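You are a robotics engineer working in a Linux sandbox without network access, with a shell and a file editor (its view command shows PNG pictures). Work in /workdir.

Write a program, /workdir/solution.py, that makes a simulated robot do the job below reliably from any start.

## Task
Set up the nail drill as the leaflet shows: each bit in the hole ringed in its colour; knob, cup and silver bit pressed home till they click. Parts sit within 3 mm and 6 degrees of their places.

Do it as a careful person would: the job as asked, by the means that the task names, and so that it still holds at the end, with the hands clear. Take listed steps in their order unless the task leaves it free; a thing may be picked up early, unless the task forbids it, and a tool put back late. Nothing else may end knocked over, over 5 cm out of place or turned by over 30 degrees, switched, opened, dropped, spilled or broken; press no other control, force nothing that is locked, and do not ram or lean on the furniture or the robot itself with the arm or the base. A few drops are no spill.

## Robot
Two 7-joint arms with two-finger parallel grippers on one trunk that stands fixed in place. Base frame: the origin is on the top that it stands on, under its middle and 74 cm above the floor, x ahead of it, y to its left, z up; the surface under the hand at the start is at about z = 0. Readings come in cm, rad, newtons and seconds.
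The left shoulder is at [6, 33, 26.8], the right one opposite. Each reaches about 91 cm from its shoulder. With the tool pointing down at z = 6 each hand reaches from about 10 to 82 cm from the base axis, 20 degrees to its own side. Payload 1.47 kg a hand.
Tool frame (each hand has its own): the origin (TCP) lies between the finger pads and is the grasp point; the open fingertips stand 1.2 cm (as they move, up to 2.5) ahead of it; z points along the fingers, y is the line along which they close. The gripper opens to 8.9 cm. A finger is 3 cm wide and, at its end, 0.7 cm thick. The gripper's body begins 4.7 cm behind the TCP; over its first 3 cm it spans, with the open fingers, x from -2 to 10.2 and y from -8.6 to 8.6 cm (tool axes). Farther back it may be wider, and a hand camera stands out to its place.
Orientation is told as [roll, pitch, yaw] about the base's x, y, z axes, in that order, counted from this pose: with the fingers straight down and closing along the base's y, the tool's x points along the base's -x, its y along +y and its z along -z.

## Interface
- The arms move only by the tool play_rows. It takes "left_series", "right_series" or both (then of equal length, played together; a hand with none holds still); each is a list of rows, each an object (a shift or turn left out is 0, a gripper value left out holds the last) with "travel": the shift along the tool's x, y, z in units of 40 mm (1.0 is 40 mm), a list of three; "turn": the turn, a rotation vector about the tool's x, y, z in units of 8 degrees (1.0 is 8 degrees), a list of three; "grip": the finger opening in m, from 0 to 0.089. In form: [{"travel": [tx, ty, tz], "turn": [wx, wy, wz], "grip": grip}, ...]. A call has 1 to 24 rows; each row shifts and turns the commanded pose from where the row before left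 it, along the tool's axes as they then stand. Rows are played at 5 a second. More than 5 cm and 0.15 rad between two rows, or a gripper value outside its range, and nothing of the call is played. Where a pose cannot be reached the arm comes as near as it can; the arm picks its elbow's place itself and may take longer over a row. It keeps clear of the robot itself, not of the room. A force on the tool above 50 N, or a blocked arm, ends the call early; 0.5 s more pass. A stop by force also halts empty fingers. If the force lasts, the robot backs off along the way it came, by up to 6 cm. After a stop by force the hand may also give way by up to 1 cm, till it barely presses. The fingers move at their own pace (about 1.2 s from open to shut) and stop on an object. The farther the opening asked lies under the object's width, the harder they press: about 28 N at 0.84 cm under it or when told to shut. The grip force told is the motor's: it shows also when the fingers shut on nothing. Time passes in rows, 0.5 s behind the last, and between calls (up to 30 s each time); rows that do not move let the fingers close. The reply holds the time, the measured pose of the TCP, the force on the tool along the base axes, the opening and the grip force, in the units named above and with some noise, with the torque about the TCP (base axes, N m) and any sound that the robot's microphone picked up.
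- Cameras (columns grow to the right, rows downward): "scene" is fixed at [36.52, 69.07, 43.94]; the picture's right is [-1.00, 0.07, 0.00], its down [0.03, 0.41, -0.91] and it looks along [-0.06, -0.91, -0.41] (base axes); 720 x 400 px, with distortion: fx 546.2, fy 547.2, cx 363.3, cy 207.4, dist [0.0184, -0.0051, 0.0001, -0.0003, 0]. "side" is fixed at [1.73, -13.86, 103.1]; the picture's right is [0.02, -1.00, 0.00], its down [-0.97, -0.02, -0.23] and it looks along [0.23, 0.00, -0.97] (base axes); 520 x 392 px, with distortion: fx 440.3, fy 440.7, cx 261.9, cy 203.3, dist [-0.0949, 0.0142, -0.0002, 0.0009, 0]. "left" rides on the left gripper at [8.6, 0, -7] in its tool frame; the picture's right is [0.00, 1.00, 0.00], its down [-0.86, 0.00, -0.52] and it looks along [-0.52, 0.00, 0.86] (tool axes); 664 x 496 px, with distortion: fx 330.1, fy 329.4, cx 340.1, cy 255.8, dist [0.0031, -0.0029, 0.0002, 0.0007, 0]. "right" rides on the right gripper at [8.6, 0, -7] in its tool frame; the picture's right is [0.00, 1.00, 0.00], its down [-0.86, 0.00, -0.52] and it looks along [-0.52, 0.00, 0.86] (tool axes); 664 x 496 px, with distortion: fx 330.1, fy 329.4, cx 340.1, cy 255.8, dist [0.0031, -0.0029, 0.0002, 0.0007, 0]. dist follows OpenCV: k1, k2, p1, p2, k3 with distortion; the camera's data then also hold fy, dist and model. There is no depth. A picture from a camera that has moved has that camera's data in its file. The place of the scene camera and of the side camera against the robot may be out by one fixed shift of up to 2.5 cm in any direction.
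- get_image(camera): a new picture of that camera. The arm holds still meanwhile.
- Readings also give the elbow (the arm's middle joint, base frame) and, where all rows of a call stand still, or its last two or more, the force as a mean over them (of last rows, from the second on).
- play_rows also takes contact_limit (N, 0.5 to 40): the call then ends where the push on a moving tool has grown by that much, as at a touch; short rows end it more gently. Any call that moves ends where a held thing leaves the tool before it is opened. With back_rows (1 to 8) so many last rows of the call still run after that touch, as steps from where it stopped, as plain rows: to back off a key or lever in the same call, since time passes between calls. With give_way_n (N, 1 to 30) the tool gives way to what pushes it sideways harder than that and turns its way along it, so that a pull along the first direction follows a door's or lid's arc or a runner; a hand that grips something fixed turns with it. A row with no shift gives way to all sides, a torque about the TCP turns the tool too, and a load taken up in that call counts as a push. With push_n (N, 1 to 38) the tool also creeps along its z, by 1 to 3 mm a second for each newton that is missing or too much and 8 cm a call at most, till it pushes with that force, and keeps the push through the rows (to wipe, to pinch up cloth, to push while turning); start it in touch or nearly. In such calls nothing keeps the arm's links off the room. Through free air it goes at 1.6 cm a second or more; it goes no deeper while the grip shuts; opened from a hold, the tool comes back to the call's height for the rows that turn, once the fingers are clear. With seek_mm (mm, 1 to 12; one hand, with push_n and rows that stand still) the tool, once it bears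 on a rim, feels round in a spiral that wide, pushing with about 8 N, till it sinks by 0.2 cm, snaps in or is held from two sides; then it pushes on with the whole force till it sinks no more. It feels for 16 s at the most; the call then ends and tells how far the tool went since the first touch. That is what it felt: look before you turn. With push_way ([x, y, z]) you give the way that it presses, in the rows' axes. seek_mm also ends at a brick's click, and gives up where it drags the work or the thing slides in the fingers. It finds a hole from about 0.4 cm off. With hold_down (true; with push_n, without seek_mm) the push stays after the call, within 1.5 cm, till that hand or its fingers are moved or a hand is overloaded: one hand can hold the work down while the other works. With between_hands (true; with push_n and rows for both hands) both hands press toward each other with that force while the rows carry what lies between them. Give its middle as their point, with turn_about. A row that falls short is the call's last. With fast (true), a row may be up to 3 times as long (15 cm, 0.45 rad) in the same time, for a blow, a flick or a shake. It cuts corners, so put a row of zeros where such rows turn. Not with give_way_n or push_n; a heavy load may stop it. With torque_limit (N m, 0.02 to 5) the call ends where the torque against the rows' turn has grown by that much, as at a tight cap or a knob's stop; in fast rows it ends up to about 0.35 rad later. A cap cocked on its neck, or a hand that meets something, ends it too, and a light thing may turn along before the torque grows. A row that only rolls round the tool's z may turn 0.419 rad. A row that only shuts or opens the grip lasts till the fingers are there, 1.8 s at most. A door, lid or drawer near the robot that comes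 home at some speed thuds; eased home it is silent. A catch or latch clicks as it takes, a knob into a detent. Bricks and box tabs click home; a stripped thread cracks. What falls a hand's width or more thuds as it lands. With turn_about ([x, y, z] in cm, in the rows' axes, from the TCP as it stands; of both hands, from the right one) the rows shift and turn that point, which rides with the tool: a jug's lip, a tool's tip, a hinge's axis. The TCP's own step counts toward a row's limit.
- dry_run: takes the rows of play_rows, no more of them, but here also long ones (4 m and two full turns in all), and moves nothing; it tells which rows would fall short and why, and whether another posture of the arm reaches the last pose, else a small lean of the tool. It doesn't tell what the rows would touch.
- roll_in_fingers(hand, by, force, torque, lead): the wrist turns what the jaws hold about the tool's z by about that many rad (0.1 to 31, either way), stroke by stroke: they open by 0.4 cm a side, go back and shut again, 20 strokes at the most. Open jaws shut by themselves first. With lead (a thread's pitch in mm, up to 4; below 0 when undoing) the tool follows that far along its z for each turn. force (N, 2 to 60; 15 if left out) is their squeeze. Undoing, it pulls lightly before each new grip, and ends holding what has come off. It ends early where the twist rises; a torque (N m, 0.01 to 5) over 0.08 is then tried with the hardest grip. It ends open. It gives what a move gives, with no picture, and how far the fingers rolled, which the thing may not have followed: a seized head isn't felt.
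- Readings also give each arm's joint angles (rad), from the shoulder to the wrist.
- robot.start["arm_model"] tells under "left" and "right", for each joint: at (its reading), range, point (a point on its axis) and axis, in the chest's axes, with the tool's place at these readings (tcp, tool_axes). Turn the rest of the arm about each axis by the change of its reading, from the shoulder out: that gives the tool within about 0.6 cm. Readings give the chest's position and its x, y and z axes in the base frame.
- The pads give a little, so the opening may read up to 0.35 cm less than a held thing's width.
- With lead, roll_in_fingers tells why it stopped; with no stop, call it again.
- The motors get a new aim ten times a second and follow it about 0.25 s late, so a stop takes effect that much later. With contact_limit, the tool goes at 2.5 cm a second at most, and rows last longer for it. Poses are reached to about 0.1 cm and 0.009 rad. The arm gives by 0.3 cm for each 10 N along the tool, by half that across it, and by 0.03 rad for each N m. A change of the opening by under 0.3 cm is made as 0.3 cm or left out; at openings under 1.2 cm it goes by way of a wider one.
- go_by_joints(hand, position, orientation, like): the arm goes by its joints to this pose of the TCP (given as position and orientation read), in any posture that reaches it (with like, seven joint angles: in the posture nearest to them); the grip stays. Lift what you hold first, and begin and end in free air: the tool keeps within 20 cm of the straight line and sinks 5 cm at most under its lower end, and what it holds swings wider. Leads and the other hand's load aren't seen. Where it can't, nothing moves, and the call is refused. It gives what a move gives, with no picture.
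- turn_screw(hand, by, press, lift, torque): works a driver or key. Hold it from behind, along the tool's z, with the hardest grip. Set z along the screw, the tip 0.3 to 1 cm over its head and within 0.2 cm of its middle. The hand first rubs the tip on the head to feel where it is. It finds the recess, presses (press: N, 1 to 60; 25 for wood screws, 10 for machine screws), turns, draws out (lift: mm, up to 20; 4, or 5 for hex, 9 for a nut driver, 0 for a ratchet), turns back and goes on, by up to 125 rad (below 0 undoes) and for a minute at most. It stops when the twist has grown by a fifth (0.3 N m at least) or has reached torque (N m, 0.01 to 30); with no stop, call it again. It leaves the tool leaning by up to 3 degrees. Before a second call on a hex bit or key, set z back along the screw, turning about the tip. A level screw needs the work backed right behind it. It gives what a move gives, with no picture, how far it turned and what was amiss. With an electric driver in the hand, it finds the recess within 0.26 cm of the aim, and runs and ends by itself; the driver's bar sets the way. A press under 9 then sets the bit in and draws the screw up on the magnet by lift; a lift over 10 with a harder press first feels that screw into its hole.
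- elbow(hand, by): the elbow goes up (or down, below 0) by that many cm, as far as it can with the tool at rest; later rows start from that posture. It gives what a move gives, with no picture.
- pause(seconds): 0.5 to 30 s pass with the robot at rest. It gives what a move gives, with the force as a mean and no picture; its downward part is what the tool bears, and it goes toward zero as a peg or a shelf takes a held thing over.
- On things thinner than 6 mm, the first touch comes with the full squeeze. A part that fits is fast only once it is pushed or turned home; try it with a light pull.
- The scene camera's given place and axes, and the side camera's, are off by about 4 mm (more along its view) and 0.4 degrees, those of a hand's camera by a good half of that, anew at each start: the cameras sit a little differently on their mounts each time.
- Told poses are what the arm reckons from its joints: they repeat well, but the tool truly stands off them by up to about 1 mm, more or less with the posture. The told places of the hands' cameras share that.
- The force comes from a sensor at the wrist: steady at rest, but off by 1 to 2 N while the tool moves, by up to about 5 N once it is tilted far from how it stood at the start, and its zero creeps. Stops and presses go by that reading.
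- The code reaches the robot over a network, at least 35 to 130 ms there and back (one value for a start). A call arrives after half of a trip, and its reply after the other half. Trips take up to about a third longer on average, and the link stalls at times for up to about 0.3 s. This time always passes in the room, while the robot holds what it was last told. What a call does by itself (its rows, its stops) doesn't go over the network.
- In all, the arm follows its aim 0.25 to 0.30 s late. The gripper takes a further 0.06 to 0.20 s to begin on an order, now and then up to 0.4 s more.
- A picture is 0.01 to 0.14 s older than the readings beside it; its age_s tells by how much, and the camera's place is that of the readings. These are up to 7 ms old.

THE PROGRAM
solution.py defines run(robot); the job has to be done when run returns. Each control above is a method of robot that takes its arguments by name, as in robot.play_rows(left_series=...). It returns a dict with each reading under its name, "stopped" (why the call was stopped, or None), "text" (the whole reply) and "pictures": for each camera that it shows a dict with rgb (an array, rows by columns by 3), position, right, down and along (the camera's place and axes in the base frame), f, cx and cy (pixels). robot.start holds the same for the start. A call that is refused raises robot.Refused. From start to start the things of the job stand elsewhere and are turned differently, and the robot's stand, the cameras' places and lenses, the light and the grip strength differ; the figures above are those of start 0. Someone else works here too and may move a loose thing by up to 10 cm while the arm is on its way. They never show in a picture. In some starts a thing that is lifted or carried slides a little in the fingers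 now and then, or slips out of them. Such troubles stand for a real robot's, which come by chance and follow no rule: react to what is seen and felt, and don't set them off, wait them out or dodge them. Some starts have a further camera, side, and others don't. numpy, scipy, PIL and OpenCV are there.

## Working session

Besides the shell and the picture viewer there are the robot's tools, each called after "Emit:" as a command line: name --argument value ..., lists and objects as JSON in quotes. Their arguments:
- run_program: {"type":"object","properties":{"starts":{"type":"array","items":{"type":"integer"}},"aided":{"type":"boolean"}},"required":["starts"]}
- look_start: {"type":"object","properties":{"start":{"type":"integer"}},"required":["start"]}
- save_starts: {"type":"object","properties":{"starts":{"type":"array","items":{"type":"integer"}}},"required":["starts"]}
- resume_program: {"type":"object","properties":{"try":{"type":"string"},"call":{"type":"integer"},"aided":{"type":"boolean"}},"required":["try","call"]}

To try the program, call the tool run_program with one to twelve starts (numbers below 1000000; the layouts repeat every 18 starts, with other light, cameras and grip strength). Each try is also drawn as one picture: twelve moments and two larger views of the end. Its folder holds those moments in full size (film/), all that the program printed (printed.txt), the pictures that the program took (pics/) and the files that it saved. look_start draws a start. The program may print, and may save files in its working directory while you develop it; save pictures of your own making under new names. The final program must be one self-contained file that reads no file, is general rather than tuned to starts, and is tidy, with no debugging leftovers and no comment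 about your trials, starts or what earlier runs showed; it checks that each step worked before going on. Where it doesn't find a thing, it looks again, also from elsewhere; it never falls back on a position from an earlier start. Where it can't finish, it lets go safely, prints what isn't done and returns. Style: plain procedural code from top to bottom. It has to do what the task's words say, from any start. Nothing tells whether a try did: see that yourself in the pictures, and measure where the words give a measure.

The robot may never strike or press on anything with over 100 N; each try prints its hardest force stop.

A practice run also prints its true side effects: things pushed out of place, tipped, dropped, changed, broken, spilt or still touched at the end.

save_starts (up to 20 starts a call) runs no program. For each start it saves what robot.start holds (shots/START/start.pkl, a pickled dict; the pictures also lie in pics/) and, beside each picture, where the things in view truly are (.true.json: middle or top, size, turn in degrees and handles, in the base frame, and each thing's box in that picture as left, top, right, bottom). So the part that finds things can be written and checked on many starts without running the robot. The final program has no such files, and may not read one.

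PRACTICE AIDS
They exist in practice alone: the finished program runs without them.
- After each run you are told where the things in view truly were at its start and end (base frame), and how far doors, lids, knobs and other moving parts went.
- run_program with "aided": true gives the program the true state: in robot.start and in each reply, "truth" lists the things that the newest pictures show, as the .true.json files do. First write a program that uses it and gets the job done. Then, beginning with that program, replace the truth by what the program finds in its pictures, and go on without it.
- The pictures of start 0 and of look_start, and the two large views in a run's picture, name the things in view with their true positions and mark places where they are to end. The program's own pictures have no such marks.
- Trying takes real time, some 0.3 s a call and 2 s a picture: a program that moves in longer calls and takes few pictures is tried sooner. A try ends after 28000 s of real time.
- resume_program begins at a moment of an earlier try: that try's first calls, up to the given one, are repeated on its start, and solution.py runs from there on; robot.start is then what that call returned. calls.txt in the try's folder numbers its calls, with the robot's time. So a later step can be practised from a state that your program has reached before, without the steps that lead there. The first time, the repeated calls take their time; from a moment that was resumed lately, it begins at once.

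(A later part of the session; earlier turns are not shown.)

```bash
cd /workdir && cat dev/p9_job.py
```

```text
# ---------------------------------------------------------------- taking a part

def review(view, wanted):
    """Measures the wanted part anew, and follows any other thing that has been moved."""
    for name, pose in list(W["at"].items()):
        if name not in W["in"] and name not in (wanted, "leaflet", "rest"):
            skip = (name,) + BENEATH.get(name, ())
            score, weight = judge([view], name, pose, skip)
            if weight[0] > 1 and (score[0] < 0.2 or name == W["in"].get(wanted)):
                moved = search([view], name, near=middle_of(name, pose), radius=11, least=0.45, loyalty=1.3)
                log("review", name, score, weight, pp(pose), "->", None if moved is None else pp(moved))  #DEV
                if moved is not None:
                    found_at(name, moved)
    middle, holder, pose = middle_of(wanted, W["at"][wanted]), W["in"].get(wanted), None
    if holder == "rack":
        along = apply(inv(W["at"]["rack"]), middle)[0]
        pose = search_rack([view], wanted, [min(RACK_SLOTS, key=lambda x: abs(x - along))], 0.14)
    if pose is None:
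        holder, pose = None, search([view], wanted, near=middle, radius=2)
    if pose is None:
        W["last seen"][wanted] = middle
        pose = search([view], wanted, near=middle, radius=11)
    log("recheck", wanted, round(max(one[0] for one in W["found"]), 2), pp(W["at"][wanted]), "->", None if pose is None else pp(pose))  #DEV
    if pose is None:
        forget(wanted, middle)
        raise Trouble(f"the {wanted} is not where it was")
    found_at(wanted, pose, holder)


def forget(name, near):
    W["at"].pop(name, None)
    W["in"].pop(name, None)
    W["last seen"][name], W["views"] = near, []
    W["unseen"][:] = 1


def is_held(hand, name):
    return abs(W["width"][hand] - GRIPS[kind(name)][2] + 0.1) < 0.45


def fetch(name, place):
    """Takes up a part so that it can be brought to its place."""
    for _ in range(4):
        plan = plan_fetch(name, W["at"][name], place)
        if plan["cost"] > 9:
            plan = min(plan, plan_fetch(name, W["at"][name], None), key=lambda one: one["cost"] + 5 * (one is not plan))
        hand, opening = plan["hand"], plan["opening"]
        log("plan", name, hand, round(plan["cost"], 1), round(opening, 1), pp(plan["hold"]))  #DEV
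        if not np.isfinite(plan["cost"]):
            raise Trouble(f"there is no way to take the {name}")
        park(other_hand(hand))
        if abs(W["width"][hand] - opening) > 0.3:
            set_width(hand, opening)
        travel(hand, plan["q"])
        review(look(hand), name)
        pose = spun_like(name, W["at"][name], plan["path"][1] @ inv(plan["hold"]))
        path = pick_paths(pose[None], plan["hold"][None])[0]
        near = np.linalg.norm(path[0, 1, :3, 3] - plan["path"][1, :3, 3]) < 1.5
        if near and np.linalg.norm(turn_between(path[0, 1], plan["path"][1])) < 0.2 and np.isfinite(
                hand_costs(path, opening, obstacles((name,)))[0]):
            break
    else:
        raise Trouble(f"the {name} cannot be come at")
    above, tool = path[0]
    touch = is_lying(pose) and GRIPS[kind(name)][2] < 2
    move(hand, (between(above, tool, 0.25), 1.5))
    reply = move(hand, (shifted(tool, Z * 0.6), 0.5), (shifted(tool, Z * -0.4 * touch), 0.12 if touch else 0.2), contact_limit=5)
    log("pick landing", W["tool"][hand][:3, 3] - tool[:3, 3])  #DEV
    if W["tool"][hand][2, 3] > tool[2, 3] + 0.4:
        move(hand, (above, 1.5))
        raise Trouble(f"the fingers met something over the {name}: {reply['stopped']}")
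    grip = inv(W["tool"][hand]) @ pose
    set_width(hand, 0)
    if not is_held(hand, name):
        set_width(hand, opening)
        move(hand, (above, 1.5))
        raise Trouble(f"the fingers did not close on the {name}")
    W["held"][hand] = name, between(inv(plan["hold"]), grip, 0.5)
    del W["at"][name]
    W["in"].pop(name, None)
    rise = above[:3, 3] - tool[:3, 3]
    steady(move(hand, (shifted(W["tool"][hand], 0.35 * rise), 0.5), (shifted(W["tool"][hand], rise), 1.5)), name)


def steady(reply, name):
    if reply["stopped"]:
        raise Trouble(f"stopped with the {name}: {reply['stopped']}")


def rise_clear(hand, height):
    """Straight up; the first step takes up what the arm has given under a push."""
    tool = W["tool"][hand]
    move(hand, (shifted(tool, Z * 1.4), 1.5))
    move(hand, (shifted(W["tool"][hand], Z * (tool[2, 3] + height - W["tool"][hand][2, 3])), 1.5))


def lay_aside(hand, name, place):
    """Leaves the held part on the table, where it can be taken in a better way."""
    plan = plan_aside(hand, name, place)
    if not np.isfinite(plan["cost"]):
        raise Trouble(f"there is no room to lay the {name} down")
    log("aside", name, round(plan["cost"], 1), pp(plan["path"][1]))  #DEV
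    park(other_hand(hand))
    travel(hand, plan["q"])
    set_down(hand, plan["path"][1])


def set_down(hand, tool):
    """Lowers the held part until it touches, and leaves it there."""
    move(hand, (shifted(tool, Z * 0.7), 0.4), (shifted(tool, Z * -0.5), 0.12), contact_limit=4)
    name, grip = W["held"].pop(hand)
    found_at(name, W["tool"][hand] @ grip)
    W["last seen"][name] = W["at"][name][:3, 3]
    set_width(hand, GRIPS[kind(name)][2] + LET_GO)
    rise_clear(hand, 5)


# ---------------------------------------------------------------- measuring a part against its seat

def watch(hand, name, place, high, low, anew=False):
    """Brings the other hand's camera to where it sees the part and its seat from a second side, or from a new one.

    The working hand will go between the tool poses high and low.
    """
    before = (W["tool"][other_hand(hand)] @ W["mount"][other_hand(hand)])[:3, 3]
    pose, mouth = shifted(home(place), high[:3, 3] - low[:3, 3]), apply(home(place), Z * place["depth"])
    own = (high @ W["mount"][hand])[:3, 3] - mouth
    distance = 18 + 1.1 * model(name)["reach"]
    slabs, eyes, costs = hand_slabs(high, W["width"][hand]) + occluders(), [], []
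    points = np.vstack([pose[:3, 3], mouth + 0.2 * Z, apply(pose, model(name)["skin"])])
    for bearing in np.arange(20) * np.pi / 10:
        for rise, farther in ((0.35, 0), (0.55, 0), (0.8, 0), (0.45, 8), (0.7, 8)):
            eyes.append(mouth + (distance + farther) * (rot(Z * bearing) @ rot(-Y * rise) @ X))
            unseen = blocked(points, eyes[-1], slabs).any(1)
            across = abs(np.sin(bearing - np.arctan2(own[1], own[0])))
            costs.append(6 * unseen[2:].mean() + 4 * unseen[:2].sum() + 5 * (1 - across) ** 1.5 + farther / 5
                         + anew * np.clip(12 - 0.8 * np.linalg.norm(eyes[-1] - before), 0, 8))
    tools = np.concatenate([viewpoints(other_hand(hand), eye, mouth + 1.5 * Z, 8) for eye in eyes])
    sink = low[:3, 3] - W["tool"][hand][:3, 3]
    wrist = arm_balls(hand, link_poses(hand, W["q"][hand]))[0, 17:]
    reserved = hand_slabs(low, W["width"][hand]) + [post(ball + sink - 4 * Z, ball, 4.5) for ball in wrist]
    crossed = np.maximum(0, SIDE[hand] * (apply(tools, [-25 * Z])[:, 0, 1] - mouth[1]))
    if not stand_at(other_hand(hand), tools, np.repeat(costs, 8) + crossed / 8, reserved):
        print(f"the {name} is watched by one camera only")
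    log("watch cost", round(costs[np.linalg.norm(np.array(eyes) - (W["tool"][other_hand(hand)] @ W["mount"][other_hand(hand)])[:3, 3], axis=1).argmin()], 1), "of", round(min(costs), 1))  #DEV


def tool_for(hand, place, height, aim=(0, 0)):
    """The tool pose that holds the part square over its seat, at a height."""
    name, grip = W["held"][hand]
    return spun_like(name, home(place), W["tool"][hand] @ grip) @ frame((*aim, height)) @ inv(grip)


def height_over(hand, place):
    return (inv(home(place)) @ W["tool"][hand] @ W["held"][hand][1])[2, 3]


def track(views, name, pose, axes, slack, stray, others, tries):
    """Fits a thing from its expected pose and from others round it; gives the best and how well that is borne out.

    Slack tells how far it is likely to be off along and about the axes, and stray how far after a mishap.
    """
    found = []
    for count in range(tries):
        off = W["dice"].normal(0, stray) * (count > 1)
        start = axes @ frame(off[:3], off[3:]) @ inv(axes) @ pose
        fitted, borne, total = fit(views, name, start, np.divide(stray if count else slack, 3), axes,
                                   others=others, spans=(10, 6, 3, 2))
        colour, seen = np.array([agreement(view, name, fitted[None], 0 * open_pixels(view), others) for view in views])[..., 0].T
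        score = borne * (colour @ seen / (seen.sum() + 0.01)) ** 0.5 * min(1, total / 60)
        change = inv(axes) @ fitted @ inv(pose) @ axes
        surprise = np.sum((np.r_[change[:3, 3], turn_between(np.eye(4), change)] / np.add(slack, 0.003)) ** 2)
        found.append((score * (0.8 + 0.2 * np.exp(-surprise / 8)) * (0.95 if count else 1), score, fitted, count, borne, total))
        if count == 0 and found[0][0] > 0.72:
            break
    best = max(found, key=lambda one: one[0])
    log("    track", name, np.round([best[1], best[4], best[5]], 2), "try", best[3], "first", round(found[0][1], 2), "moved", (inv(axes) @ best[2] @ inv(pose) @ axes)[:3, 3], np.degrees(turn_between(pose, best[2]) @ axes[:3, :3]))  #DEV
    return best[2], best[1]


def look_at_seat(hand, name, place, pose):
    """Pictures of both hands' cameras, brought into accord by how each shows the part's holder."""
    holder, views = place["holder"], [{**look(one), "shadow": 0.8} for one in (hand, other_hand(hand))]
    others = occluders((holder, name)) + slabs_of(name, pose) * (name != "hood")
    axes = W["at"][holder] @ frame(model(holder)["middle"])
    slack = np.array((0.2, 0.2, 0.15, 0, 0, 0.02 * (holder != "cup")) if holder != "handpiece" else (0.2, 0.2, 0.2, 0.03, 0.03, 0))
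    seen, score = track(views, holder, W["at"][holder], axes, slack, 3 * slack, others, 5)
    if score < 0.25:
        seen = search(views, "base", 2, W["at"]["base"][:3, 3], 11)
        if seen is not None:
            found_at("base", seen)
        raise Trouble(f"the {holder} is not where it was")
    mouth = seen @ place["foot"] @ frame(Z * place["depth"])
    own = align([(views[0], holder, seen)], (0.06, 0.06, 0.06, 0.002, 0.002, 0.002), mouth, others, (4, 3, 2))[0]
    place_at(holder, shifted(seen, (own @ mouth - mouth)[:3, 3]))
    slack = np.array((0.2, 0.2, 0.2, 0.008, 0.008, 0.008))
    seen = track(views[1:], holder, W["at"][holder], views[1]["camera"], slack, 1.5 * slack, others, 6)[0]
    log("    view shifts", (own @ mouth - mouth)[:3, 3], (seen @ inv(W["at"][holder]) @ mouth - mouth)[:3, 3])  #DEV
    views[1]["camera"] = W["at"][holder] @ inv(seen) @ views[1]["camera"]
    return views


def measure_grip(hand, place, least=0.3):
    """Finds how the part sits in the fingers; tells how well the pictures bear that out."""
    name, grip = W["held"][hand]
    if not is_held(hand, name):
        raise Trouble(f"the {name} left the fingers")
    pose, angular = W["tool"][hand] @ grip, name in ("block", "hood")
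    views = look_at_seat(hand, name, place, pose)
    axes, slack = pose @ frame(Z * GRIPS[kind(name)][0]), (0.1, 0.06, 0.1, 0.02, 0.035, 0.015 * angular)
    seen, score = track(views, name, pose, axes, slack, (0.3, 0.15, 0.4, 0.06, 0.1, 0.03 * angular), occluders(), 12)
    if score < 0.42:
        wide = track(views, name, pose, axes, slack, (0.7, 0.15, 0.8, 0.15, 0.45, 0.03 * angular), occluders(), 40)
        if wide[1] > max(0.45, score + 0.13):
            seen, score = wide
    keep(views, [(name, seen), (place["holder"], W["at"][place["holder"]])])  #DEV
    if score > least:
        W["held"][hand] = name, inv(W["tool"][hand]) @ seen
    log("  part vs seat", round(score, 2), pp(inv(home(place)) @ W["tool"][hand] @ W["held"][hand][1]))  #DEV
    return score


def off_axis(hand, place):
    """How far the held part's foot is off the seat's axis."""
    return np.linalg.norm(apply(inv(home(place)) @ W["tool"][hand] @ W["held"][hand][1], [0 * Z, Z])[:, :2], axis=1).max()


def has_slid(hand, grip):
    """Whether the held part sits so unlike an earlier grip that its way has to be planned anew."""
    change = inv(grip) @ W["held"][hand][1]
    return np.linalg.norm(change[:2, 2]) > 0.17 or np.linalg.norm(change[:3, 3]) > 1.2


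def measure_seated(hand, name, place):
    """Finds a part that has been let go at its seat; tells how high it stands over it."""
    angular = name in ("block", "hood")
    slack, stray = (0.1, 0.1, 0.15, 0.03, 0.03, 0.01 * angular), (0.15, 0.15, 0.5, 0.06, 0.06, 0.02 * angular)
    for least in (0.45, 0.4, 0.35):
        views = look_at_seat(hand, name, place, W["at"][name])
        axes = W["at"][name] @ frame(Z * place["depth"])
        seen, score = track(views, name, W["at"][name], axes, slack, stray, occluders((name,)), 10)
        keep(views, [(name, seen), (place["holder"], W["at"][place["holder"]])])  #DEV
        log("PLACED", name, round(score, 2), pp(inv(home(place)) @ seen))  #DEV
        offset = inv(home(place)) @ seen
        if score > least and np.linalg.norm(apply(offset, Z * place["depth"])[:2]) < 0.4:
            W["at"][name] = seen if name == "handpiece" else frame(seen[:3, 3], Z * yaw_of(seen))
            return offset[2, 3] + angular * max(0, 7.5 * abs(offset[2, 0]) - 0.1)
        if least > 0.35:
            watch(hand, name, place, W["tool"][hand], shifted(W["tool"][hand], -4.5 * Z), anew=True)
    forget(name, seen[:3, 3])
    raise Trouble(f"the {name} is not seen in its place")


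# ---------------------------------------------------------------- putting a part in its place

def bring_over(hand, name, place, limit):
    """Carries a part over its seat, with the other hand watching; if that costs over the limit, it is laid aside."""
    for _ in range(3):
        grip = W["held"][hand][1]
        cost, _, q = plan_placing(hand, name, inv(grip)[None], place)
        if cost[0] > limit:
            break
        park(other_hand(hand))
        travel(hand, q[0])
        for anew in (False, True):
            watch(hand, name, place, tool_for(hand, place, place["depth"] + 0.7), tool_for(hand, place, 0), anew)
            if measure_grip(hand, place) > 0.35:
                break
        path = np.array([[tool_for(hand, place, place["depth"] + 4.5), tool_for(hand, place, lowest(hand, place))]])
        if not has_slid(hand, grip) and np.isfinite(hand_costs(path, W["width"][hand] + LET_GO, obstacles((name,)))[0]):
            return steady(move(hand, (tool_for(hand, place, place["depth"] + 4), 0.8)), name)
    lay_aside(hand, name, place)
    raise Trouble(f"the {name} has to be taken anew")


def lowest(hand, place):
    """How near to its seat the held part can be brought."""
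    name, grip = W["held"][hand]
    return short_by(name, inv(grip)[None], place)[0]


def downward(hand, place):
    return (W["tool"][hand][:3, :3].T @ -home(place)[:3, 2]).tolist()


def insert(hand, name, place):
    """Lowers a part into or onto its seat by feel, aiming anew where it lands on the rim."""
    depth, slim, grip = place["depth"], name.endswith("bit"), W["held"][hand][1]
    for aim in np.array([(0, 0), (0, 0), (1, 0), (-1, 0), (0, 0.8), (0, -0.8), (0, 0)]) * (0.15 if slim else 0.06):
        for _ in range(3):
            if has_slid(hand, grip):
                raise Trouble(f"the {name} has slid in the fingers")
            if move(hand, (tool_for(hand, place, depth + 0.8), 0.5), contact_limit=6)["stopped"] == "out of reach":
                raise Trouble(f"the arm does not get the {name} to its place")
            measure_grip(hand, place)
            if off_axis(hand, place) < 0.2:
                break
        end = lowest(hand, place) if lowest(hand, place) > 0.2 else -0.25
        legs = [(depth + 0.35, 0.25), (max(depth - 0.5, end), 0.12)]
        legs += [(height, step) for height, step in ((end + 0.55, 0.3), (end, 0.12)) if height < depth - 0.5]
        move(hand, *[(tool_for(hand, place, height, aim), step) for height, step in legs], contact_limit=7)
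        log("  inserted to", round(height_over(hand, place), 2), "short", round(lowest(hand, place), 2), "of", depth, pp(inv(home(place)) @ W["tool"][hand] @ W["held"][hand][1]))  #DEV
        if height_over(hand, place) > depth - 0.3 and is_held(hand, name) and not slim:
            reply = play(hand, [{}] * 4, push_n=8, seek_mm=3, push_way=downward(hand, place))
            log("  sought to", round(height_over(hand, place), 2), pp(inv(home(place)) @ W["tool"][hand] @ W["held"][hand][1]), said(reply))  #DEV
        if height_over(hand, place) < depth - 0.3:
            if measure_grip(hand, place, 0.45) <= 0.45 or off_axis(hand, place) < 0.4 and height_over(hand, place) < depth - 0.2:
                return
        rise_clear(hand, max(1.4, depth + 0.6 - height_over(hand, place)))
    raise Trouble(f"the {name} does not go in")


def press_on_top(hand, name, place, force):
    """Pushes a part that stands in its seat with the fingertips."""
    width, pose = max(0.0, GRIPS[kind(name)][2] - 1.3) * (name == "cup"), home(place)
    top = apply(W["at"][name], Z * model(name)["edge"][:, 2].max())
    holds = np.array([frame(turn=Y * (np.pi - tilt)) @ frame(-Z * fingertip(width)) for tilt in (0, -0.1, 0.1)])
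    paths = pick_paths(frame(top + 0.3 * Z, pose[:3, :3]) @ spins(name), holds)
    cost, paths, q = best_paths(hand, paths, width, obstacles((name,)), np.array([[0], [1], [1]]))
    if np.isfinite(cost.min()):
        park(other_hand(hand))
        travel(hand, q[cost.argmin()])
        set_width(hand, width)
        tool = paths[cost.argmin(), 1]
        move(hand, (shifted(tool, Z * 0.3), 0.5), (shifted(tool, Z * -0.8), 0.12), contact_limit=4)
        reply = play(hand, [{}] * 8, push_n=force, push_way=downward(hand, place))
        log("  pressed on top", force, W["tool"][hand][:3, 3] - tool[:3, 3], said(reply)[1:])  #DEV
        rise_clear(hand, 4)
        set_width(hand, GRIPS[kind(name)][2] + GAPE)
        watch(hand, name, place, W["tool"][hand], W["tool"][hand])


def deliver(hand, name, place):
    """Puts the held part home, lets go and checks it; one that stands proud is pushed again."""
    clicks = W["clicks"]
    insert(hand, name, place)
    for force in (10, 18, 28):
        if hand in W["held"]:
            for push in (22, 34) if place["click"] else (force,):
                if W["clicks"] == clicks if place["click"] else height_over(hand, place) > lowest(hand, place) + 0.2:
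                    reply = play(hand, [{}] * 8, push_n=push, push_way=downward(hand, place))
                    log("  pressed", push, "to", round(height_over(hand, place), 2), said(reply)[1:])  #DEV
            short, grip = lowest(hand, place), W["held"].pop(hand)[1]
            found_at(name, spun_like(name, home(place), W["tool"][hand] @ grip), place["holder"])
            set_width(hand, GRIPS[kind(name)][2] + LET_GO)
            rise_clear(hand, 6.5 if name in ("hood", "handpiece") else 4.5)
        else:
            press_on_top(hand, name, place, force + 10)
        proud = measure_seated(hand, name, place)
        if proud < 0.3 and W["clicks"] > clicks if place["click"] else proud < 0.2:
            return
        if force < 28 and not place["click"]:
            tool = shifted(W["at"][name] @ inv(grip), Z * max(0, short - proud))
            move(hand, (shifted(tool, Z * 3.5), 1.5))
            move(hand, (tool, 0.3), contact_limit=5)
            set_width(hand, 0)
            W["held"][hand] = name, inv(W["tool"][hand]) @ W["at"].pop(name)
    W["faults"].append(f"the {name} is not pressed home")


def recover():
    """Lifts a held part clear after a mishap, and notes if it has left the fingers."""
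    for hand, (name, _) in list(W["held"].items()):
        set_width(hand, 0)
        if not is_held(hand, name):
            forget(name, W["tool"][hand][:3, 3])
            del W["held"][hand]
            set_width(hand, GRIPS[kind(name)][2] + GAPE)
        if free_room(hand, W["q"][hand], obstacles((name,)))[0] < 2.5:
            rise_clear(hand, 6)


def set_in(name, place):
    """Gets one part into its place, in several attempts if need be."""
    for attempt in range(7):
        try:
            if not W["held"]:
                if attempt in (3, 5) and name in W["at"]:
                    W["mistaken"] += [(name, middle_of(name, W["at"][name]))] * (attempt == 5)
                    forget(name, W["at"][name][:3, 3])
                hunt([name], W["last seen"].get(name, W["at"]["base"][:3, 3]), 15)
                if name not in W["at"]:
                    return W["faults"].append(f"the {name} is not found")
                fetch(name, place)
            hand = next(iter(W["held"]))
            bring_over(hand, name, place, 9 + 2 * attempt)
            return deliver(hand, name, place)
        except Trouble as trouble:
            log("TROUBLE", trouble)  #DEV
            print(trouble)
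            recover()
    raise Trouble(f"the {name} could not be set in")


def ring_colours(view, block):
    """The colour of each ring on the block at a pose, in the order of the holes; None if they are not all there."""
    circle = 0.55 * np.array([rot(Z * angle) @ X for angle in np.arange(12) * np.pi / 6])
    rings = np.c_[HOLES, [BLOCK_TOP] * len(HOLES)][:, None] + circle
    pixels = project(view, apply(fit([view], "block", block, ON_TOP)[0], rings))
    tints = np.median(sample(shades(view), pixels), axis=1)[:, 1:]
    unlike = np.linalg.norm(tints[:, None] - [COLOURS[colour][1:3] for colour in RINGS], axis=2)
    holes, chosen = linear_sum_assignment(unlike ** 2)
    log("rings", [RINGS[i] for i in chosen], unlike[holes, chosen], tints.ravel())  #DEV
    return [RINGS[i] for i in chosen] if unlike[holes, chosen].max() < 0.6 else None


def read_rings():
    """The seat of each bit, by the colours of the rings; a block that sits the wrong way round is turned."""
    for turn in (0, 0.4, 0.2):
        block = W["at"].get("block")
        if block is not None and look_closely(apply(block, Z * BLOCK_TOP), [rot(Z * (turn + i * np.pi / 4)) @ X for i in range(8)], 22):
            colours = ring_colours(W["views"][-1], block)
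            if colours:
                return {colour + " bit": seat("block", hole, BLOCK_TOP, 1.5) for colour, hole in zip(colours, HOLES)}
            if ring_colours(W["views"][-1], reversed_pose("block", block)):
                found_at("block", reversed_pose("block", block))
                set_in("block", SEATS["block"])
    raise Trouble("the rings on the block cannot be read")


def let_go_safely():
    """Puts down whatever is still held."""
    for hand, (name, grip) in list(W["held"].items()):
        try:
            lay_aside(hand, name, None)
        except Trouble:
            set_down(hand, shifted(W["tool"][hand], -Z * apply(W["tool"][hand] @ grip, model(name)["skin"])[:, 2].min()))


SEATS = {"block": seat("base", RECESS, BASE_TOP, 0.6),
         "orange sleeve 1": seat("block", PEGS[0], BLOCK_TOP + 1.4, 1.4, hole=False),
         "purple sleeve 1": seat("block", PEGS[2], BLOCK_TOP + 1.4, 1.4, hole=False),
         "orange sleeve 2": seat("block", PEGS[1], BLOCK_TOP + 1.4, 1.4, hole=False),
         "purple sleeve 2": seat("block", PEGS[3], BLOCK_TOP + 1.4, 1.4, hole=False),
         "hood": seat("block", (0, 0), BLOCK_TOP, 1.4, hole=False),
         "knob": seat("base", SHAFT, BASE_TOP + 1, 0.95, hole=False, click=True),
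         "brush": seat("base", BRUSH_HOLE, BASE_TOP, 1.8),
         "cup": seat("base", WELL, BASE_TOP, 0.8, click=True),
         "handpiece": seat("cup", (0, 0), 4.4, 4),
         "silver bit": seat("handpiece", (0, 0), 12, 1.6, click=True)}
BITS = ["red bit", "blue bit", "green bit", "yellow bit", "pink bit", "white bit"]


def run(robot):
    steps, seats = ["block"] + BITS + list(SEATS)[1:], dict(SEATS)
    if not resumed(robot):  #DEV
        begin(robot)
    else:  #DEV
        steps = W.get("steps") or [name for name in steps if name not in W["done"]]  #DEV
        seats.update(W.get("seats") or {c + " bit": seat("block", HOLES[i], BLOCK_TOP, 1.5) for i, c in enumerate("green yellow pink blue white red".split())}, **SEATS)  #DEV
    try:
        if not RESUME:  #DEV
            survey()
            steps[1:7] = sorted(BITS, key=lambda name: not is_lying(W["at"].get(name, np.eye(4))))
        while steps:
            W["steps"], W["seats"] = steps, seats  #DEV
            checkpoint()  #DEV
            if steps[0] not in seats:
                seats.update(read_rings())
            if seats[steps[0]]["holder"] not in W["at"]:
                raise Trouble(f"the {steps[0]} has nothing to go into")
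            set_in(steps[0], seats[steps[0]])
            steps.pop(0)
        for hand in HANDS:
            park(hand)
    except Trouble as trouble:
        W["faults"].append(str(trouble))
        let_go_safely()
    except Exception:  #DEV
        log(_tb.format_exc())  #DEV
    faults = W["faults"] + [f"the {name} is not set in" for name in steps]
    print("Not done: " + "; ".join(faults) if faults else "The nail drill is set up.")
    log("END", faults[:3], len(faults))  #DEV
```

```bash
cd /workdir && cat dev/log.py dev/x2.py
```

```text
# ================================================================ development only
import pickle as _pickle, time as _time, traceback as _tb
_LOG = open("log.txt", "a", buffering=1)
_T0 = _time.time()
_N = [0]
np.set_printoptions(precision=2, suppress=True, linewidth=200)


def log(*a):
    print(f"[{_N[0]:4d} {W.get('clock', 0):6.1f} {_time.time() - _T0:5.0f} cpu{_time.process_time():4.0f}]", *a, file=_LOG)


def pp(p):
    return f"{p[:3, 3].round(2)} z{p[:3, 2].round(3)} yaw{np.degrees(yaw_of(p)):.1f}"


class _Spy:
    def __init__(self, robot):
        self.r, self.start, self.Refused = robot, robot.start, robot.Refused

    def __getattr__(self, name):
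        def call(**k):
            _N[0] += 1
            try:
                r = getattr(self.r, name)(**k)
            except self.Refused as e:
                _N[0] -= 1
                log("   REFUSED", name, str(e)[:200], np.round(k.get("like", 0), 2))
                raise
            W["clock"] = r.get("clock", W.get("clock", 0))
            if "truth" in r:
                W["truth"] = r["truth"]
            if name in ("play_rows", "go_by_joints"):
                h = k.get("hand") or ("left" if "left_series" in k else "right")
                o = {a: b for a, b in k.items() if a not in ("hand", "left_series", "right_series", "position", "orientation", "like")}
                n = len(k.get(h + "_series", []))
                extra = [l for l in r["text"].split("\n") if any(w in l.lower() for w in ("sound", "click", "thud", "short", "left the", "slid", "heard", "seek", "touch"))]
                dq = f" dq{np.abs(np.subtract(k['like'], r[h + '_joint angles'])).max():.2f} q{np.round(r[h + '_joint angles'], 1)}" if "like" in k else ""
                log("   ", name[:4], h[0], n, o or "", r[h + "_position"], "F", r[h + "_contact_force"], "w", r[h + "_width"], "g", r[h + "_gripper_force"], dq,
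                    "STOP " + str(r["stopped"])[:90] if r["stopped"] else "", [e[:200] for e in extra] or "")
            elif name == "dry_run":
                log("    dry", r["text"][:200])
            return r
        return call


_look = look


def look(hand):
    v = _look(hand)
    v["id"] = _N[0]
    d = {k: x for k, x in v.items() if k in ("hand", "rgb", "tool", "camera", "focal", "centre", "dist", "width", "q", "id", "other hand")}
    d["at"], d["held"], d["mount"], d["truth"] = dict(W["at"]), dict(W["held"]), dict(W["mount"]), W.get("truth")
    d["rgb"] = cv2.imencode(".png", d["rgb"])[1]
    _pickle.dump(d, open(f"v{_N[0]:04d}.pkl", "wb"))
    log("    look", hand, pp(v["tool"]))
    return v


_begin = begin


def begin(robot):
    _begin(_Spy(robot))


def keep(views, items):
    """Saves crops with the fitted outlines."""
    ims = []
    for v in views:
        n, p = items[0]
        u = project(v, apply(p, model(n)["skin"]))
        c, h = (u.min(0) + u.max(0)) / 2, max(60, np.ptp(u, axis=0).max() * 0.75)
        s = 200 / h
        M = np.array([[s, 0, 200 - s * c[0]], [0, s, 200 - s * c[1]]])
        im = cv2.warpAffine((255 * (v["rgb"][:, :, ::-1] / 255.) ** 0.7).astype(np.uint8), M, (400, 400), flags=cv2.INTER_CUBIC)
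        for k, (n, p) in enumerate(items):
            loc, st = contours(v, n, p, occluders((n,)))
            for e in project(v, apply(p, loc)) @ M[:, :2].T + M[:, 2]:
                cv2.circle(im, (int(e[0] * 16), int(e[1] * 16)), 12, (0, 255, 0) if k == 0 else (0, 200, 255), -1, cv2.LINE_AA, 4)
        ims.append(im)
    im = np.hstack(ims)
    cv2.putText(im, f"{_N[0]} {items[0][0]}", (4, 14), 0, 0.5, (0, 0, 255), 1)
    cv2.imwrite(f"k{_N[0]:04d}.jpg", im)


RESUME = None


def checkpoint():
    d = {k: v for k, v in W.items() if k not in ("robot", "views", "models", "found")}
    _pickle.dump(d, open(f"c{_N[0]:04d}.pkl", "wb"))
    log("checkpoint")


def resumed(robot):
    if RESUME:
        W.update(_pickle.load(open(RESUME, "rb")), robot=_Spy(robot), views=[])
        _N[0] = int(RESUME[-8:-4])
        W.setdefault("refused", {h: [] for h in HANDS})
        W.setdefault("clicks", 0), W.setdefault("faults", []), W.setdefault("mistaken", [])
        note(robot.start)
    return RESUME


def said(reply):
    return [l[:400] for l in reply["text"].split("\n") if l and not l.startswith(("left_", "right_", "chest", "clock"))]


def run(robot):
    import os
    begin(robot)
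    dice = np.random.default_rng(os.getpid())
    W["walls"] = [slab(frame((62, 0, 0)), (44, 300, 29)), slab(frame((50, 0, 0)), (54, 300, 8)), slab(frame((0, 0, 0)), (200, 300, 4.5)), wall(X, 70)]
    for hand in HANDS:
        move(hand, (shifted(W["tool"][hand], Z * max(1, 40 - W["tool"][hand][2, 3])), 4))
    for hand in HANDS:
        park(hand)
        set_width(hand, 2.9)
    out, t0 = [], _time.time()
    while _time.time() - t0 < 700:
        hand = HANDS[dice.integers(2)]
        park(other_hand(hand))
        for rep in range(5):
            for _ in range(200):
                k = dice.choice(3, p=(0.45, 0.35, 0.2))
                centre = np.array([(6, 33 * SIDE[hand], 0), (6, -33 * SIDE[hand], 0), (1, 0, 0)][k], float)
                b = dice.uniform(-1.9, 1.9)
                out_dir = rot(Z * b) @ X
                R = rot(Z * (b + dice.uniform(-0.9, 0.9))) @ rot(Y * dice.uniform(0, 1.1)) @ TOOL_DOWN @ rot(Z * (dice.choice([0, np.pi]) + dice.normal(0, 0.3)))
                z = dice.uniform(7, 9)
                tools = np.array([frame(centre + r * out_dir + Z * z, R) for r in np.arange(20, 4, -0.5)])
                slabs = obstacles()
                c, q = postures(hand, tools[:1, None], slabs)
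                if not np.isfinite(c[0]) or free_room(hand, q, slabs)[0] < 1.5 or folded(hand, q)[0] > 0.1:
                    continue
                qs = [q[0]]
                for t in tools[1:]:
                    n, ok = solve(hand, t[None], qs[-1][None], 8)
                    if not ok[0] or min(hand_gaps(t[None], 2.9, slabs))[0] < -0.3 or arm_room(hand, n, slabs)[0] < -2.5:
                        break
                    qs.append(n[0])
                if len(qs) > 6 and (min(hand_gaps(tools[len(qs) - 1][None], 2.9, TRUNK))[0] < 1 or arm_room(hand, qs[-1][None], slabs)[0] < 1):
                    break
            try:
                W["refused"] = {h: [] for h in HANDS}
                travel(hand, qs[0])
            except Trouble:
                continue
            if np.abs(W["q"][hand] - qs[0]).max() > 0.15:
                continue
            reached = 0
            for i in range(len(qs) - 1, 0, -1):
                t = tools[i]
                try:
                    r = note(W["robot"].go_by_joints(hand=hand, position=t[:3, 3].tolist(), orientation=Rotation.from_matrix(t[:3, :3] @ TOOL_DOWN).as_euler("xyz").tolist(), like=qs[i].tolist()))
                    reached = i
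                    break
                except W["robot"].Refused:
                    pass
            rec = dict(hand=hand, k=k, qs=qs, reached=reached, q1=dict(W["q"]), t1=W["tool"][hand])
            if reached < len(qs) - 1 and np.abs(W["q"][hand] - qs[reached]).max() < 0.5:
                r = move(hand, (tools[len(qs) - 1], 0.5), contact_limit=8)
                rec.update(q2=dict(W["q"]), t2=W["tool"][hand], stop=r["stopped"], text=said(r))
            out.append(rec)
            _pickle.dump(out, open("edge.pkl", "wb"))
            move(hand, (tools[0], 2))
```

```bash
cd /workdir && dev/build.sh && cat dev/env.py dev/fake.py dev/t35.py dev/t38.py dev/rv.py dev/lg.sh dev/seg.sh dev/res.sh dev/ed.py; ls runs | tail -40 | tr '\n' ' '
```

```text
import sys,os,pickle,glob,time,json
sys.path.insert(0,'/workdir/dev')
for _f in sorted(glob.glob('/workdir/dev/p[0-9]_*.py')): exec(compile(open(_f).read(),_f,'exec'))
from vw import *
np.set_printoptions(precision=3,suppress=True,linewidth=180)
class _R: pass
def setup(layout=0):
    r=_R(); r.start=pickle.load(open(f'/workdir/shots/{layout%18}/start.pkl','rb')); begin(r)
setup(0)
def oldview(f,hand,width=8.87):
    p=pickle.load(open(f,'rb')); cam=told_camera(p)
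    return prepare(dict(hand=hand,rgb=p['rgb'],tool=cam@inv(W['told mount'][hand]),camera=cam,focal=np.array([p['f'],p['fy']]),centre=np.array([p['cx'],p['cy']]),dist=p['dist'],width=width,id=os.path.basename(f)[:-4]))
_prep=prepare
def prepare(v):
    if 'other hand' not in v:
        o=other_hand(v['hand']);v['other hand']=hand_slabs(tool_poses(o,v['q'][o])[0],8.9) if 'q' in v else []
    return _prep(v)
def log(*a): pass
def lv(d,i): return prepare(loadv(f'{d}/v{i:04d}.pkl'))
def overlay(v,items,centre=None,h=None,size=440,others=(),gam=0.7,found=False):
    """items: list of (name, pose)"""
    P=[(n,p,contours(v,n,p,others)) for n,p in items]
    if centre is None:
        n,p=items[0]; u=project(v,apply(p,model(n)['skin'])); centre=(u.min(0)+u.max(0))/2
        if h is None: h=max(14,(u.max(0)-u.min(0)).max()*0.62)
    s=size/(2*h)
    M=np.array([[s,0,size/2-s*centre[0]],[0,s,size/2-s*centre[1]]])
    im=cv2.warpAffine(show(v,gam),M,(size,size),flags=cv2.INTER_CUBIC)
    for n,p,(loc,st) in P:
        if not len(loc): continue
        a=project(v,apply(p,loc-st*0.22))@M[:,:2].T+M[:,2]; b=project(v,apply(p,loc+st*0.22))@M[:,:2].T+M[:,2]
        for x,y in zip(a,b): cv2.line(im,tuple(int(t*16) for t in x),tuple(int(t*16) for t in y),(0,255,0),1,cv2.LINE_AA,4)
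    return im
def pp(p): return f"{p[:3,3].round(2)} z{p[:3,2].round(3)} yaw{np.degrees(yaw_of(p)):.1f}"
TN={'nail drill base':'base','bit block':'block','green bullet bit':'green bit','yellow barrel bit':'yellow bit','blue ball bit':'blue bit','red drum bit':'red bit','wire brush':'brush','orange sanding sleeve':'orange sleeve','purple sanding sleeve':'purple sleeve','clear hood':'hood','drill handpiece':'handpiece','speed knob':'knob','charging cup':'cup','bit strip':'rack','pink cone bit':'pink bit','white flame bit':'white bit','handpiece rest':'rest','silver carbide bit':'silver bit','nail drill leaflet':'leaflet'}
def true_pose(x):
    n=TN[x['name']]; R=rot(Z*np.radians(x['yaw']))@rot(X*np.radians(x['tilt'] if x['tilt']>10 else 0))
    if n=='leaflet': return n,frame(x['centre'],R)@frame((0,-x['size'][1]/2,-x['size'][2]/2))
    p=frame(x['centre'],R)@frame((0,0,-x['size'][2]/2))
    if x['tilt']==0 and x['foot_top_z'][0]==0: p[2,3]=0
    return n,p
def truth_of(V):
    T={}
    for v in V:
        for x in v.get('truth') or []:
            if x['name'] not in TN: print('unknown',x);continue
            n,p=true_pose(x)
            if 'sleeve' in n:
                k=[m for m in T if m.startswith(n) and np.linalg.norm(T[m][:3,3]-p[:3,3])<1]
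                n=k[0] if k else n+' '+str(1+sum(m.startswith(n) for m in T))
            T.setdefault(n,p)
    return T
exec(open('/workdir/dev/env.py').read())
VERB=[0]
def log(*a):
    if VERB[0]: print(*a)
def keep(*a): pass
def checkpoint(): pass
COUNT=dict(swing=0)
def swing(hand,goal):
    W['q'][hand]=goal; W['tool'][hand]=tool_poses(hand,goal)[0]; COUNT['swing']+=1; return True
def move(hand,*legs,width=None,**o):
    for goal,_ in legs:
        if o.get('contact_limit') in (7,4) and hand in W['held']:
            n,g=W['held'][hand]; floor=0 if o['contact_limit']==4 else home(SEATS2[n])[2,3]
            goal=shifted(goal,Z*max(0,floor-lowest_point(n,goal@g)))
        q,ok=solve(hand,goal[None],W['q'][hand][None],12)
        if not ok[0]: print('   !! move not reached',hand)
        W['q'][hand]=q[0]; W['tool'][hand]=goal.copy()
    if width is not None: W['width'][hand]=width
    return dict(stopped=None,text='click')
def set_width(hand,w):
    W['width'][hand]=w if w>0 else GRIPS[kind(W['wanted'])][2]
    return dict(stopped=None,text='')
def resumed(r): return None
def play(hand,rows,**o):
    W['clicks']+='push_n' in o
    return dict(stopped=None,text='click')
def look(hand): return None
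def review(view,wanted): W['wanted']=wanted
def measure_grip(hand,place,least=0): return 1
def look_at_seat(*a): return []
def track(views,name,pose,*a): return pose,1
def load(f):
    W['refused']={h:[] for h in HANDS}
    W.update(pickle.load(open(f,'rb')),views=[])
_route=route
def route(hand,goal):
    t=time.time();w=_route(hand,goal)
    if w is None and VERB[0]:
        sl=obstacles(W["held"].get(hand, ())[:1]);e=np.array([W['q'][hand],goal])
        print('   noroute',hand,e.round(2).tolist(),'room',free_room(hand,e,sl),'arm',arm_room(hand,e,sl),pp(W['tool'][hand]),'->',pp(tool_poses(hand,goal)[0]),round(time.time()-t,1))
        pickle.dump(({k:v for k,v in W.items() if k not in('robot','models','views')},hand,goal),open('/tmp/noroute.pkl','wb'))
        if VERB[0]>1: sys.exit()
    return w
def job(steps):
    for n,p in steps:
        t=time.time();COUNT['swing']=0
        try: set_in(n,p)
        except Trouble as e:
            print('FAIL',e);W['held'].clear();W['at'][n]=home(p);W['in'][n]=p['holder']
            for h in HANDS: swing(h,W['park'][h])
        log('time',n,round(time.time()-t,1),COUNT)
def brief(steps):
    global log,print
    out=[];_p=print
    def log(*a):
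        k=a[0].strip()
        if k=='plan': out.append(f"{a[1][:4]}:{a[2][0]}{a[3]}")
        if k=='aside': out.append(f"ASIDE{a[2]}")
        if k=='stand_at': out.append('x')
        if k=='watch cost': out.append(f"w{a[1]}/{a[3]}")
        if k=='TROUBLE' and 'anew' not in str(a[1]): out.append(f"[{a[1]}]")
        if k=='time': out.append(f"({a[2]:.0f}s) |")
    print=lambda *a: out.append('FAIL') if a[0]=='FAIL' else None
    try: job(steps)
    except Exception as e: out.append(repr(e))
    print=_p;print(' '.join(out))

SEATS2={'block':SEATS['block']}
SEATS2.update({c+" bit":seat("block",HOLES[RINGS.index(c)],BLOCK_TOP,1.5) for c in "red blue green yellow pink white".split()},**SEATS)
def said(r): return []
exec(open('/workdir/dev/fake.py').read())
for d in sys.argv[1:]:
    L=int(d.split('start')[1])%18; setup(L)
    load(sorted(glob.glob(f'/workdir/runs/{d}/c0*.pkl'))[0]); W['refused']={h:[] for h in HANDS}
    print(d,end=' '); brief(list(SEATS2.items())); print(W['faults'])
exec(open('/workdir/dev/fake.py').read())
d,c,n=sys.argv[1:4]; setup(int(d.split('start')[1])); load(f'/workdir/runs/{d}/c{int(c):04d}.pkl')
pose=W['at'][n]; holds,costs,poses=ways_to_hold(n,pose); ways=pick_paths(poses,holds); slabs=obstacles((n,)); width=GRIPS[kind(n)][2]
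print(pp(pose),W['park'])
hc=hand_costs(ways.reshape(-1,2,4,4),width+GAPE,slabs).reshape(ways.shape[:2])
print('hand fits',np.isfinite(hc).sum(1))
for hand in HANDS:
    cost,paths,q=best_paths(hand,ways,width+GAPE,slabs,costs[:,None])
    print(hand,cost.round(1), plan_placing(hand,n,holds,SEATS2[n])[0].round(1))
    for i in np.argsort(cost)[:2]:
        if np.isfinite(cost[i]): print('   ',q[i].round(2),'room',arm_room(hand,q[i][None],slabs,W['park'][other_hand(hand)]),'folded',folded(hand,q[i][None]),pp(paths[i,1]))
    P=ways[np.isfinite(hc)]
    g=first_guesses(hand,P[:,-1]); qq,ok=solve(hand,np.repeat(P[:,-1],g.shape[1],0),g.reshape(-1,7),16); qq=qq[ok]
    cen,r=robot_balls(hand,qq); link=np.r_[ARM_BALLS[:,0],np.full(len(r)-len(ARM_BALLS),7)]; mv=(link>2)&(link<7)
    oc,orr=robot_balls(other_hand(hand),W['park'][other_hand(hand)])
    a=(gaps(cen[:,mv],slabs)-r[mv]).min(1); b=ball_gaps(cen,r,oc[0],orr)
    print('   ik',len(qq),'things',np.percentile(a,(50,90,100)).round(1),'other',np.percentile(b,(50,90,100)).round(1),'both',np.sort(np.minimum(a,b-2))[-3:].round(1))
# rv.py RUN:call:name[:halfsize_cm] ...  crops of saved views with the believed pose, with scores
exec(open('/workdir/dev/env.py').read())
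ims=[]
for a in sys.argv[1:]:
    d,c,n,*h=a.split(':'); setup(int(d.split('start')[1])); v=lv('/workdir/runs/'+d,int(c)); W['at']=dict(v['at']); W['walls']=[wall(X,200)]
    p=W['at'].get(n)
    if p is None:
        hand=[k for k,x in v['held'].items() if x[0]==n][0]; p=tool_poses(hand,v['q'][hand])[0]@v['held'][hand][1]
        if hand==v['hand']: p=v['tool']@v['held'][hand][1]
    skip=(n,)+BENEATH.get(n,()); s,q=weigh([v],n,p,skip); sr,qr=weigh([v],n,reversed_pose(n,p),skip)
    print(a,'score',round(s,2),'rev',round(sr,2),'judge',np.round(judge([v],n,q,skip),2).ravel(),'borne',round(fit([v],n,q,ON_TOP,others=occluders(skip))[1],2),'d',(q-p)[:3,3].round(2))
    m=middle_of(n,p); ims.append(overlay(v,[(n,q)],centre=project(v,m),h=scale_at(v,m)*(float(h[0]) if h else model(n)['reach']*1.7),size=400,others=occluders(skip)))
sheet(ims,4)
#!/bin/bash
# lg.sh run [pattern]  : the essentials of a log
grep -E "${2:-PLACED|TROUBLE|GAVE|inserted|press|Error|line [0-9]|aside|REFUSED|STOP.*(50|block|left the)}" /workdir/runs/$1/log.txt | sed -E 's/^\[ *([0-9]+)[^]]*\] */\1 /' | cut -c1-${3:-170}
#!/bin/bash
# seg.sh RUN lo hi [exclude] [width]
awk -v lo=$2 -v hi=$3 '{s=$0; sub(/^\[ */,"",s); n=s+0; if(n>=lo&&n<=hi)print}' /workdir/runs/$1/log.txt | grep -vE "${4:-go_b|look|checkp|view shifts|track (block|base|cup|handp)}" | sed -E "s/'push_way[^}]*//; s/^\[ *([0-9]+)[^]]*\] */\1 /; s/stopped in row ([0-9]+).*/row \1/; s/\[.(left|right) joints allow[^]]*\]//; s/'contact_limit'/cl/" | cut -c1-${5:-200}
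#!/bin/bash
# res.sh rundir call
cd /workdir; dev/build.sh; printf "RESUME = '/workdir/runs/$1/c%04d.pkl'\n" $2 >> solution.py; ls runs/$1/c$(printf %04d $2).pkl
def sub(f,a,b,c=1):
    f='/workdir/dev/'+f if not f.startswith('/') else f
    s=open(f).read(); assert a in s,(f,a); assert c!=1 or s.count(a)==1,('many',f,a); open(f,'w').write(s.replace(a,b))
def cut(f,a,b,new):
    """replace from the start of a up to the start of b"""
    f='/workdir/dev/'+f if not f.startswith('/') else f; s=open(f).read(); i=s.index(a); j=s.index(b,i+1) if b else len(s); open(f,'w').write(s[:i]+new+s[j:])
008_start24 008_start25 008_start26 008_start27 008_start28 008_start29 008_start31 009_start0 009_start25 009_start29 010_start0 011_start0 012_start0 013_start0 014_start0 015_start0 016_start0 017_start0 018_start0 019_start1 019_start2 019_start3 019_start4 019_start5 019_start6 020_start10 020_start11 020_start12 020_start13 020_start14 020_start15 020_start16 020_start17 020_start5 020_start7 020_start8 020_start9 021_start0 021_start18 021_start36 
```

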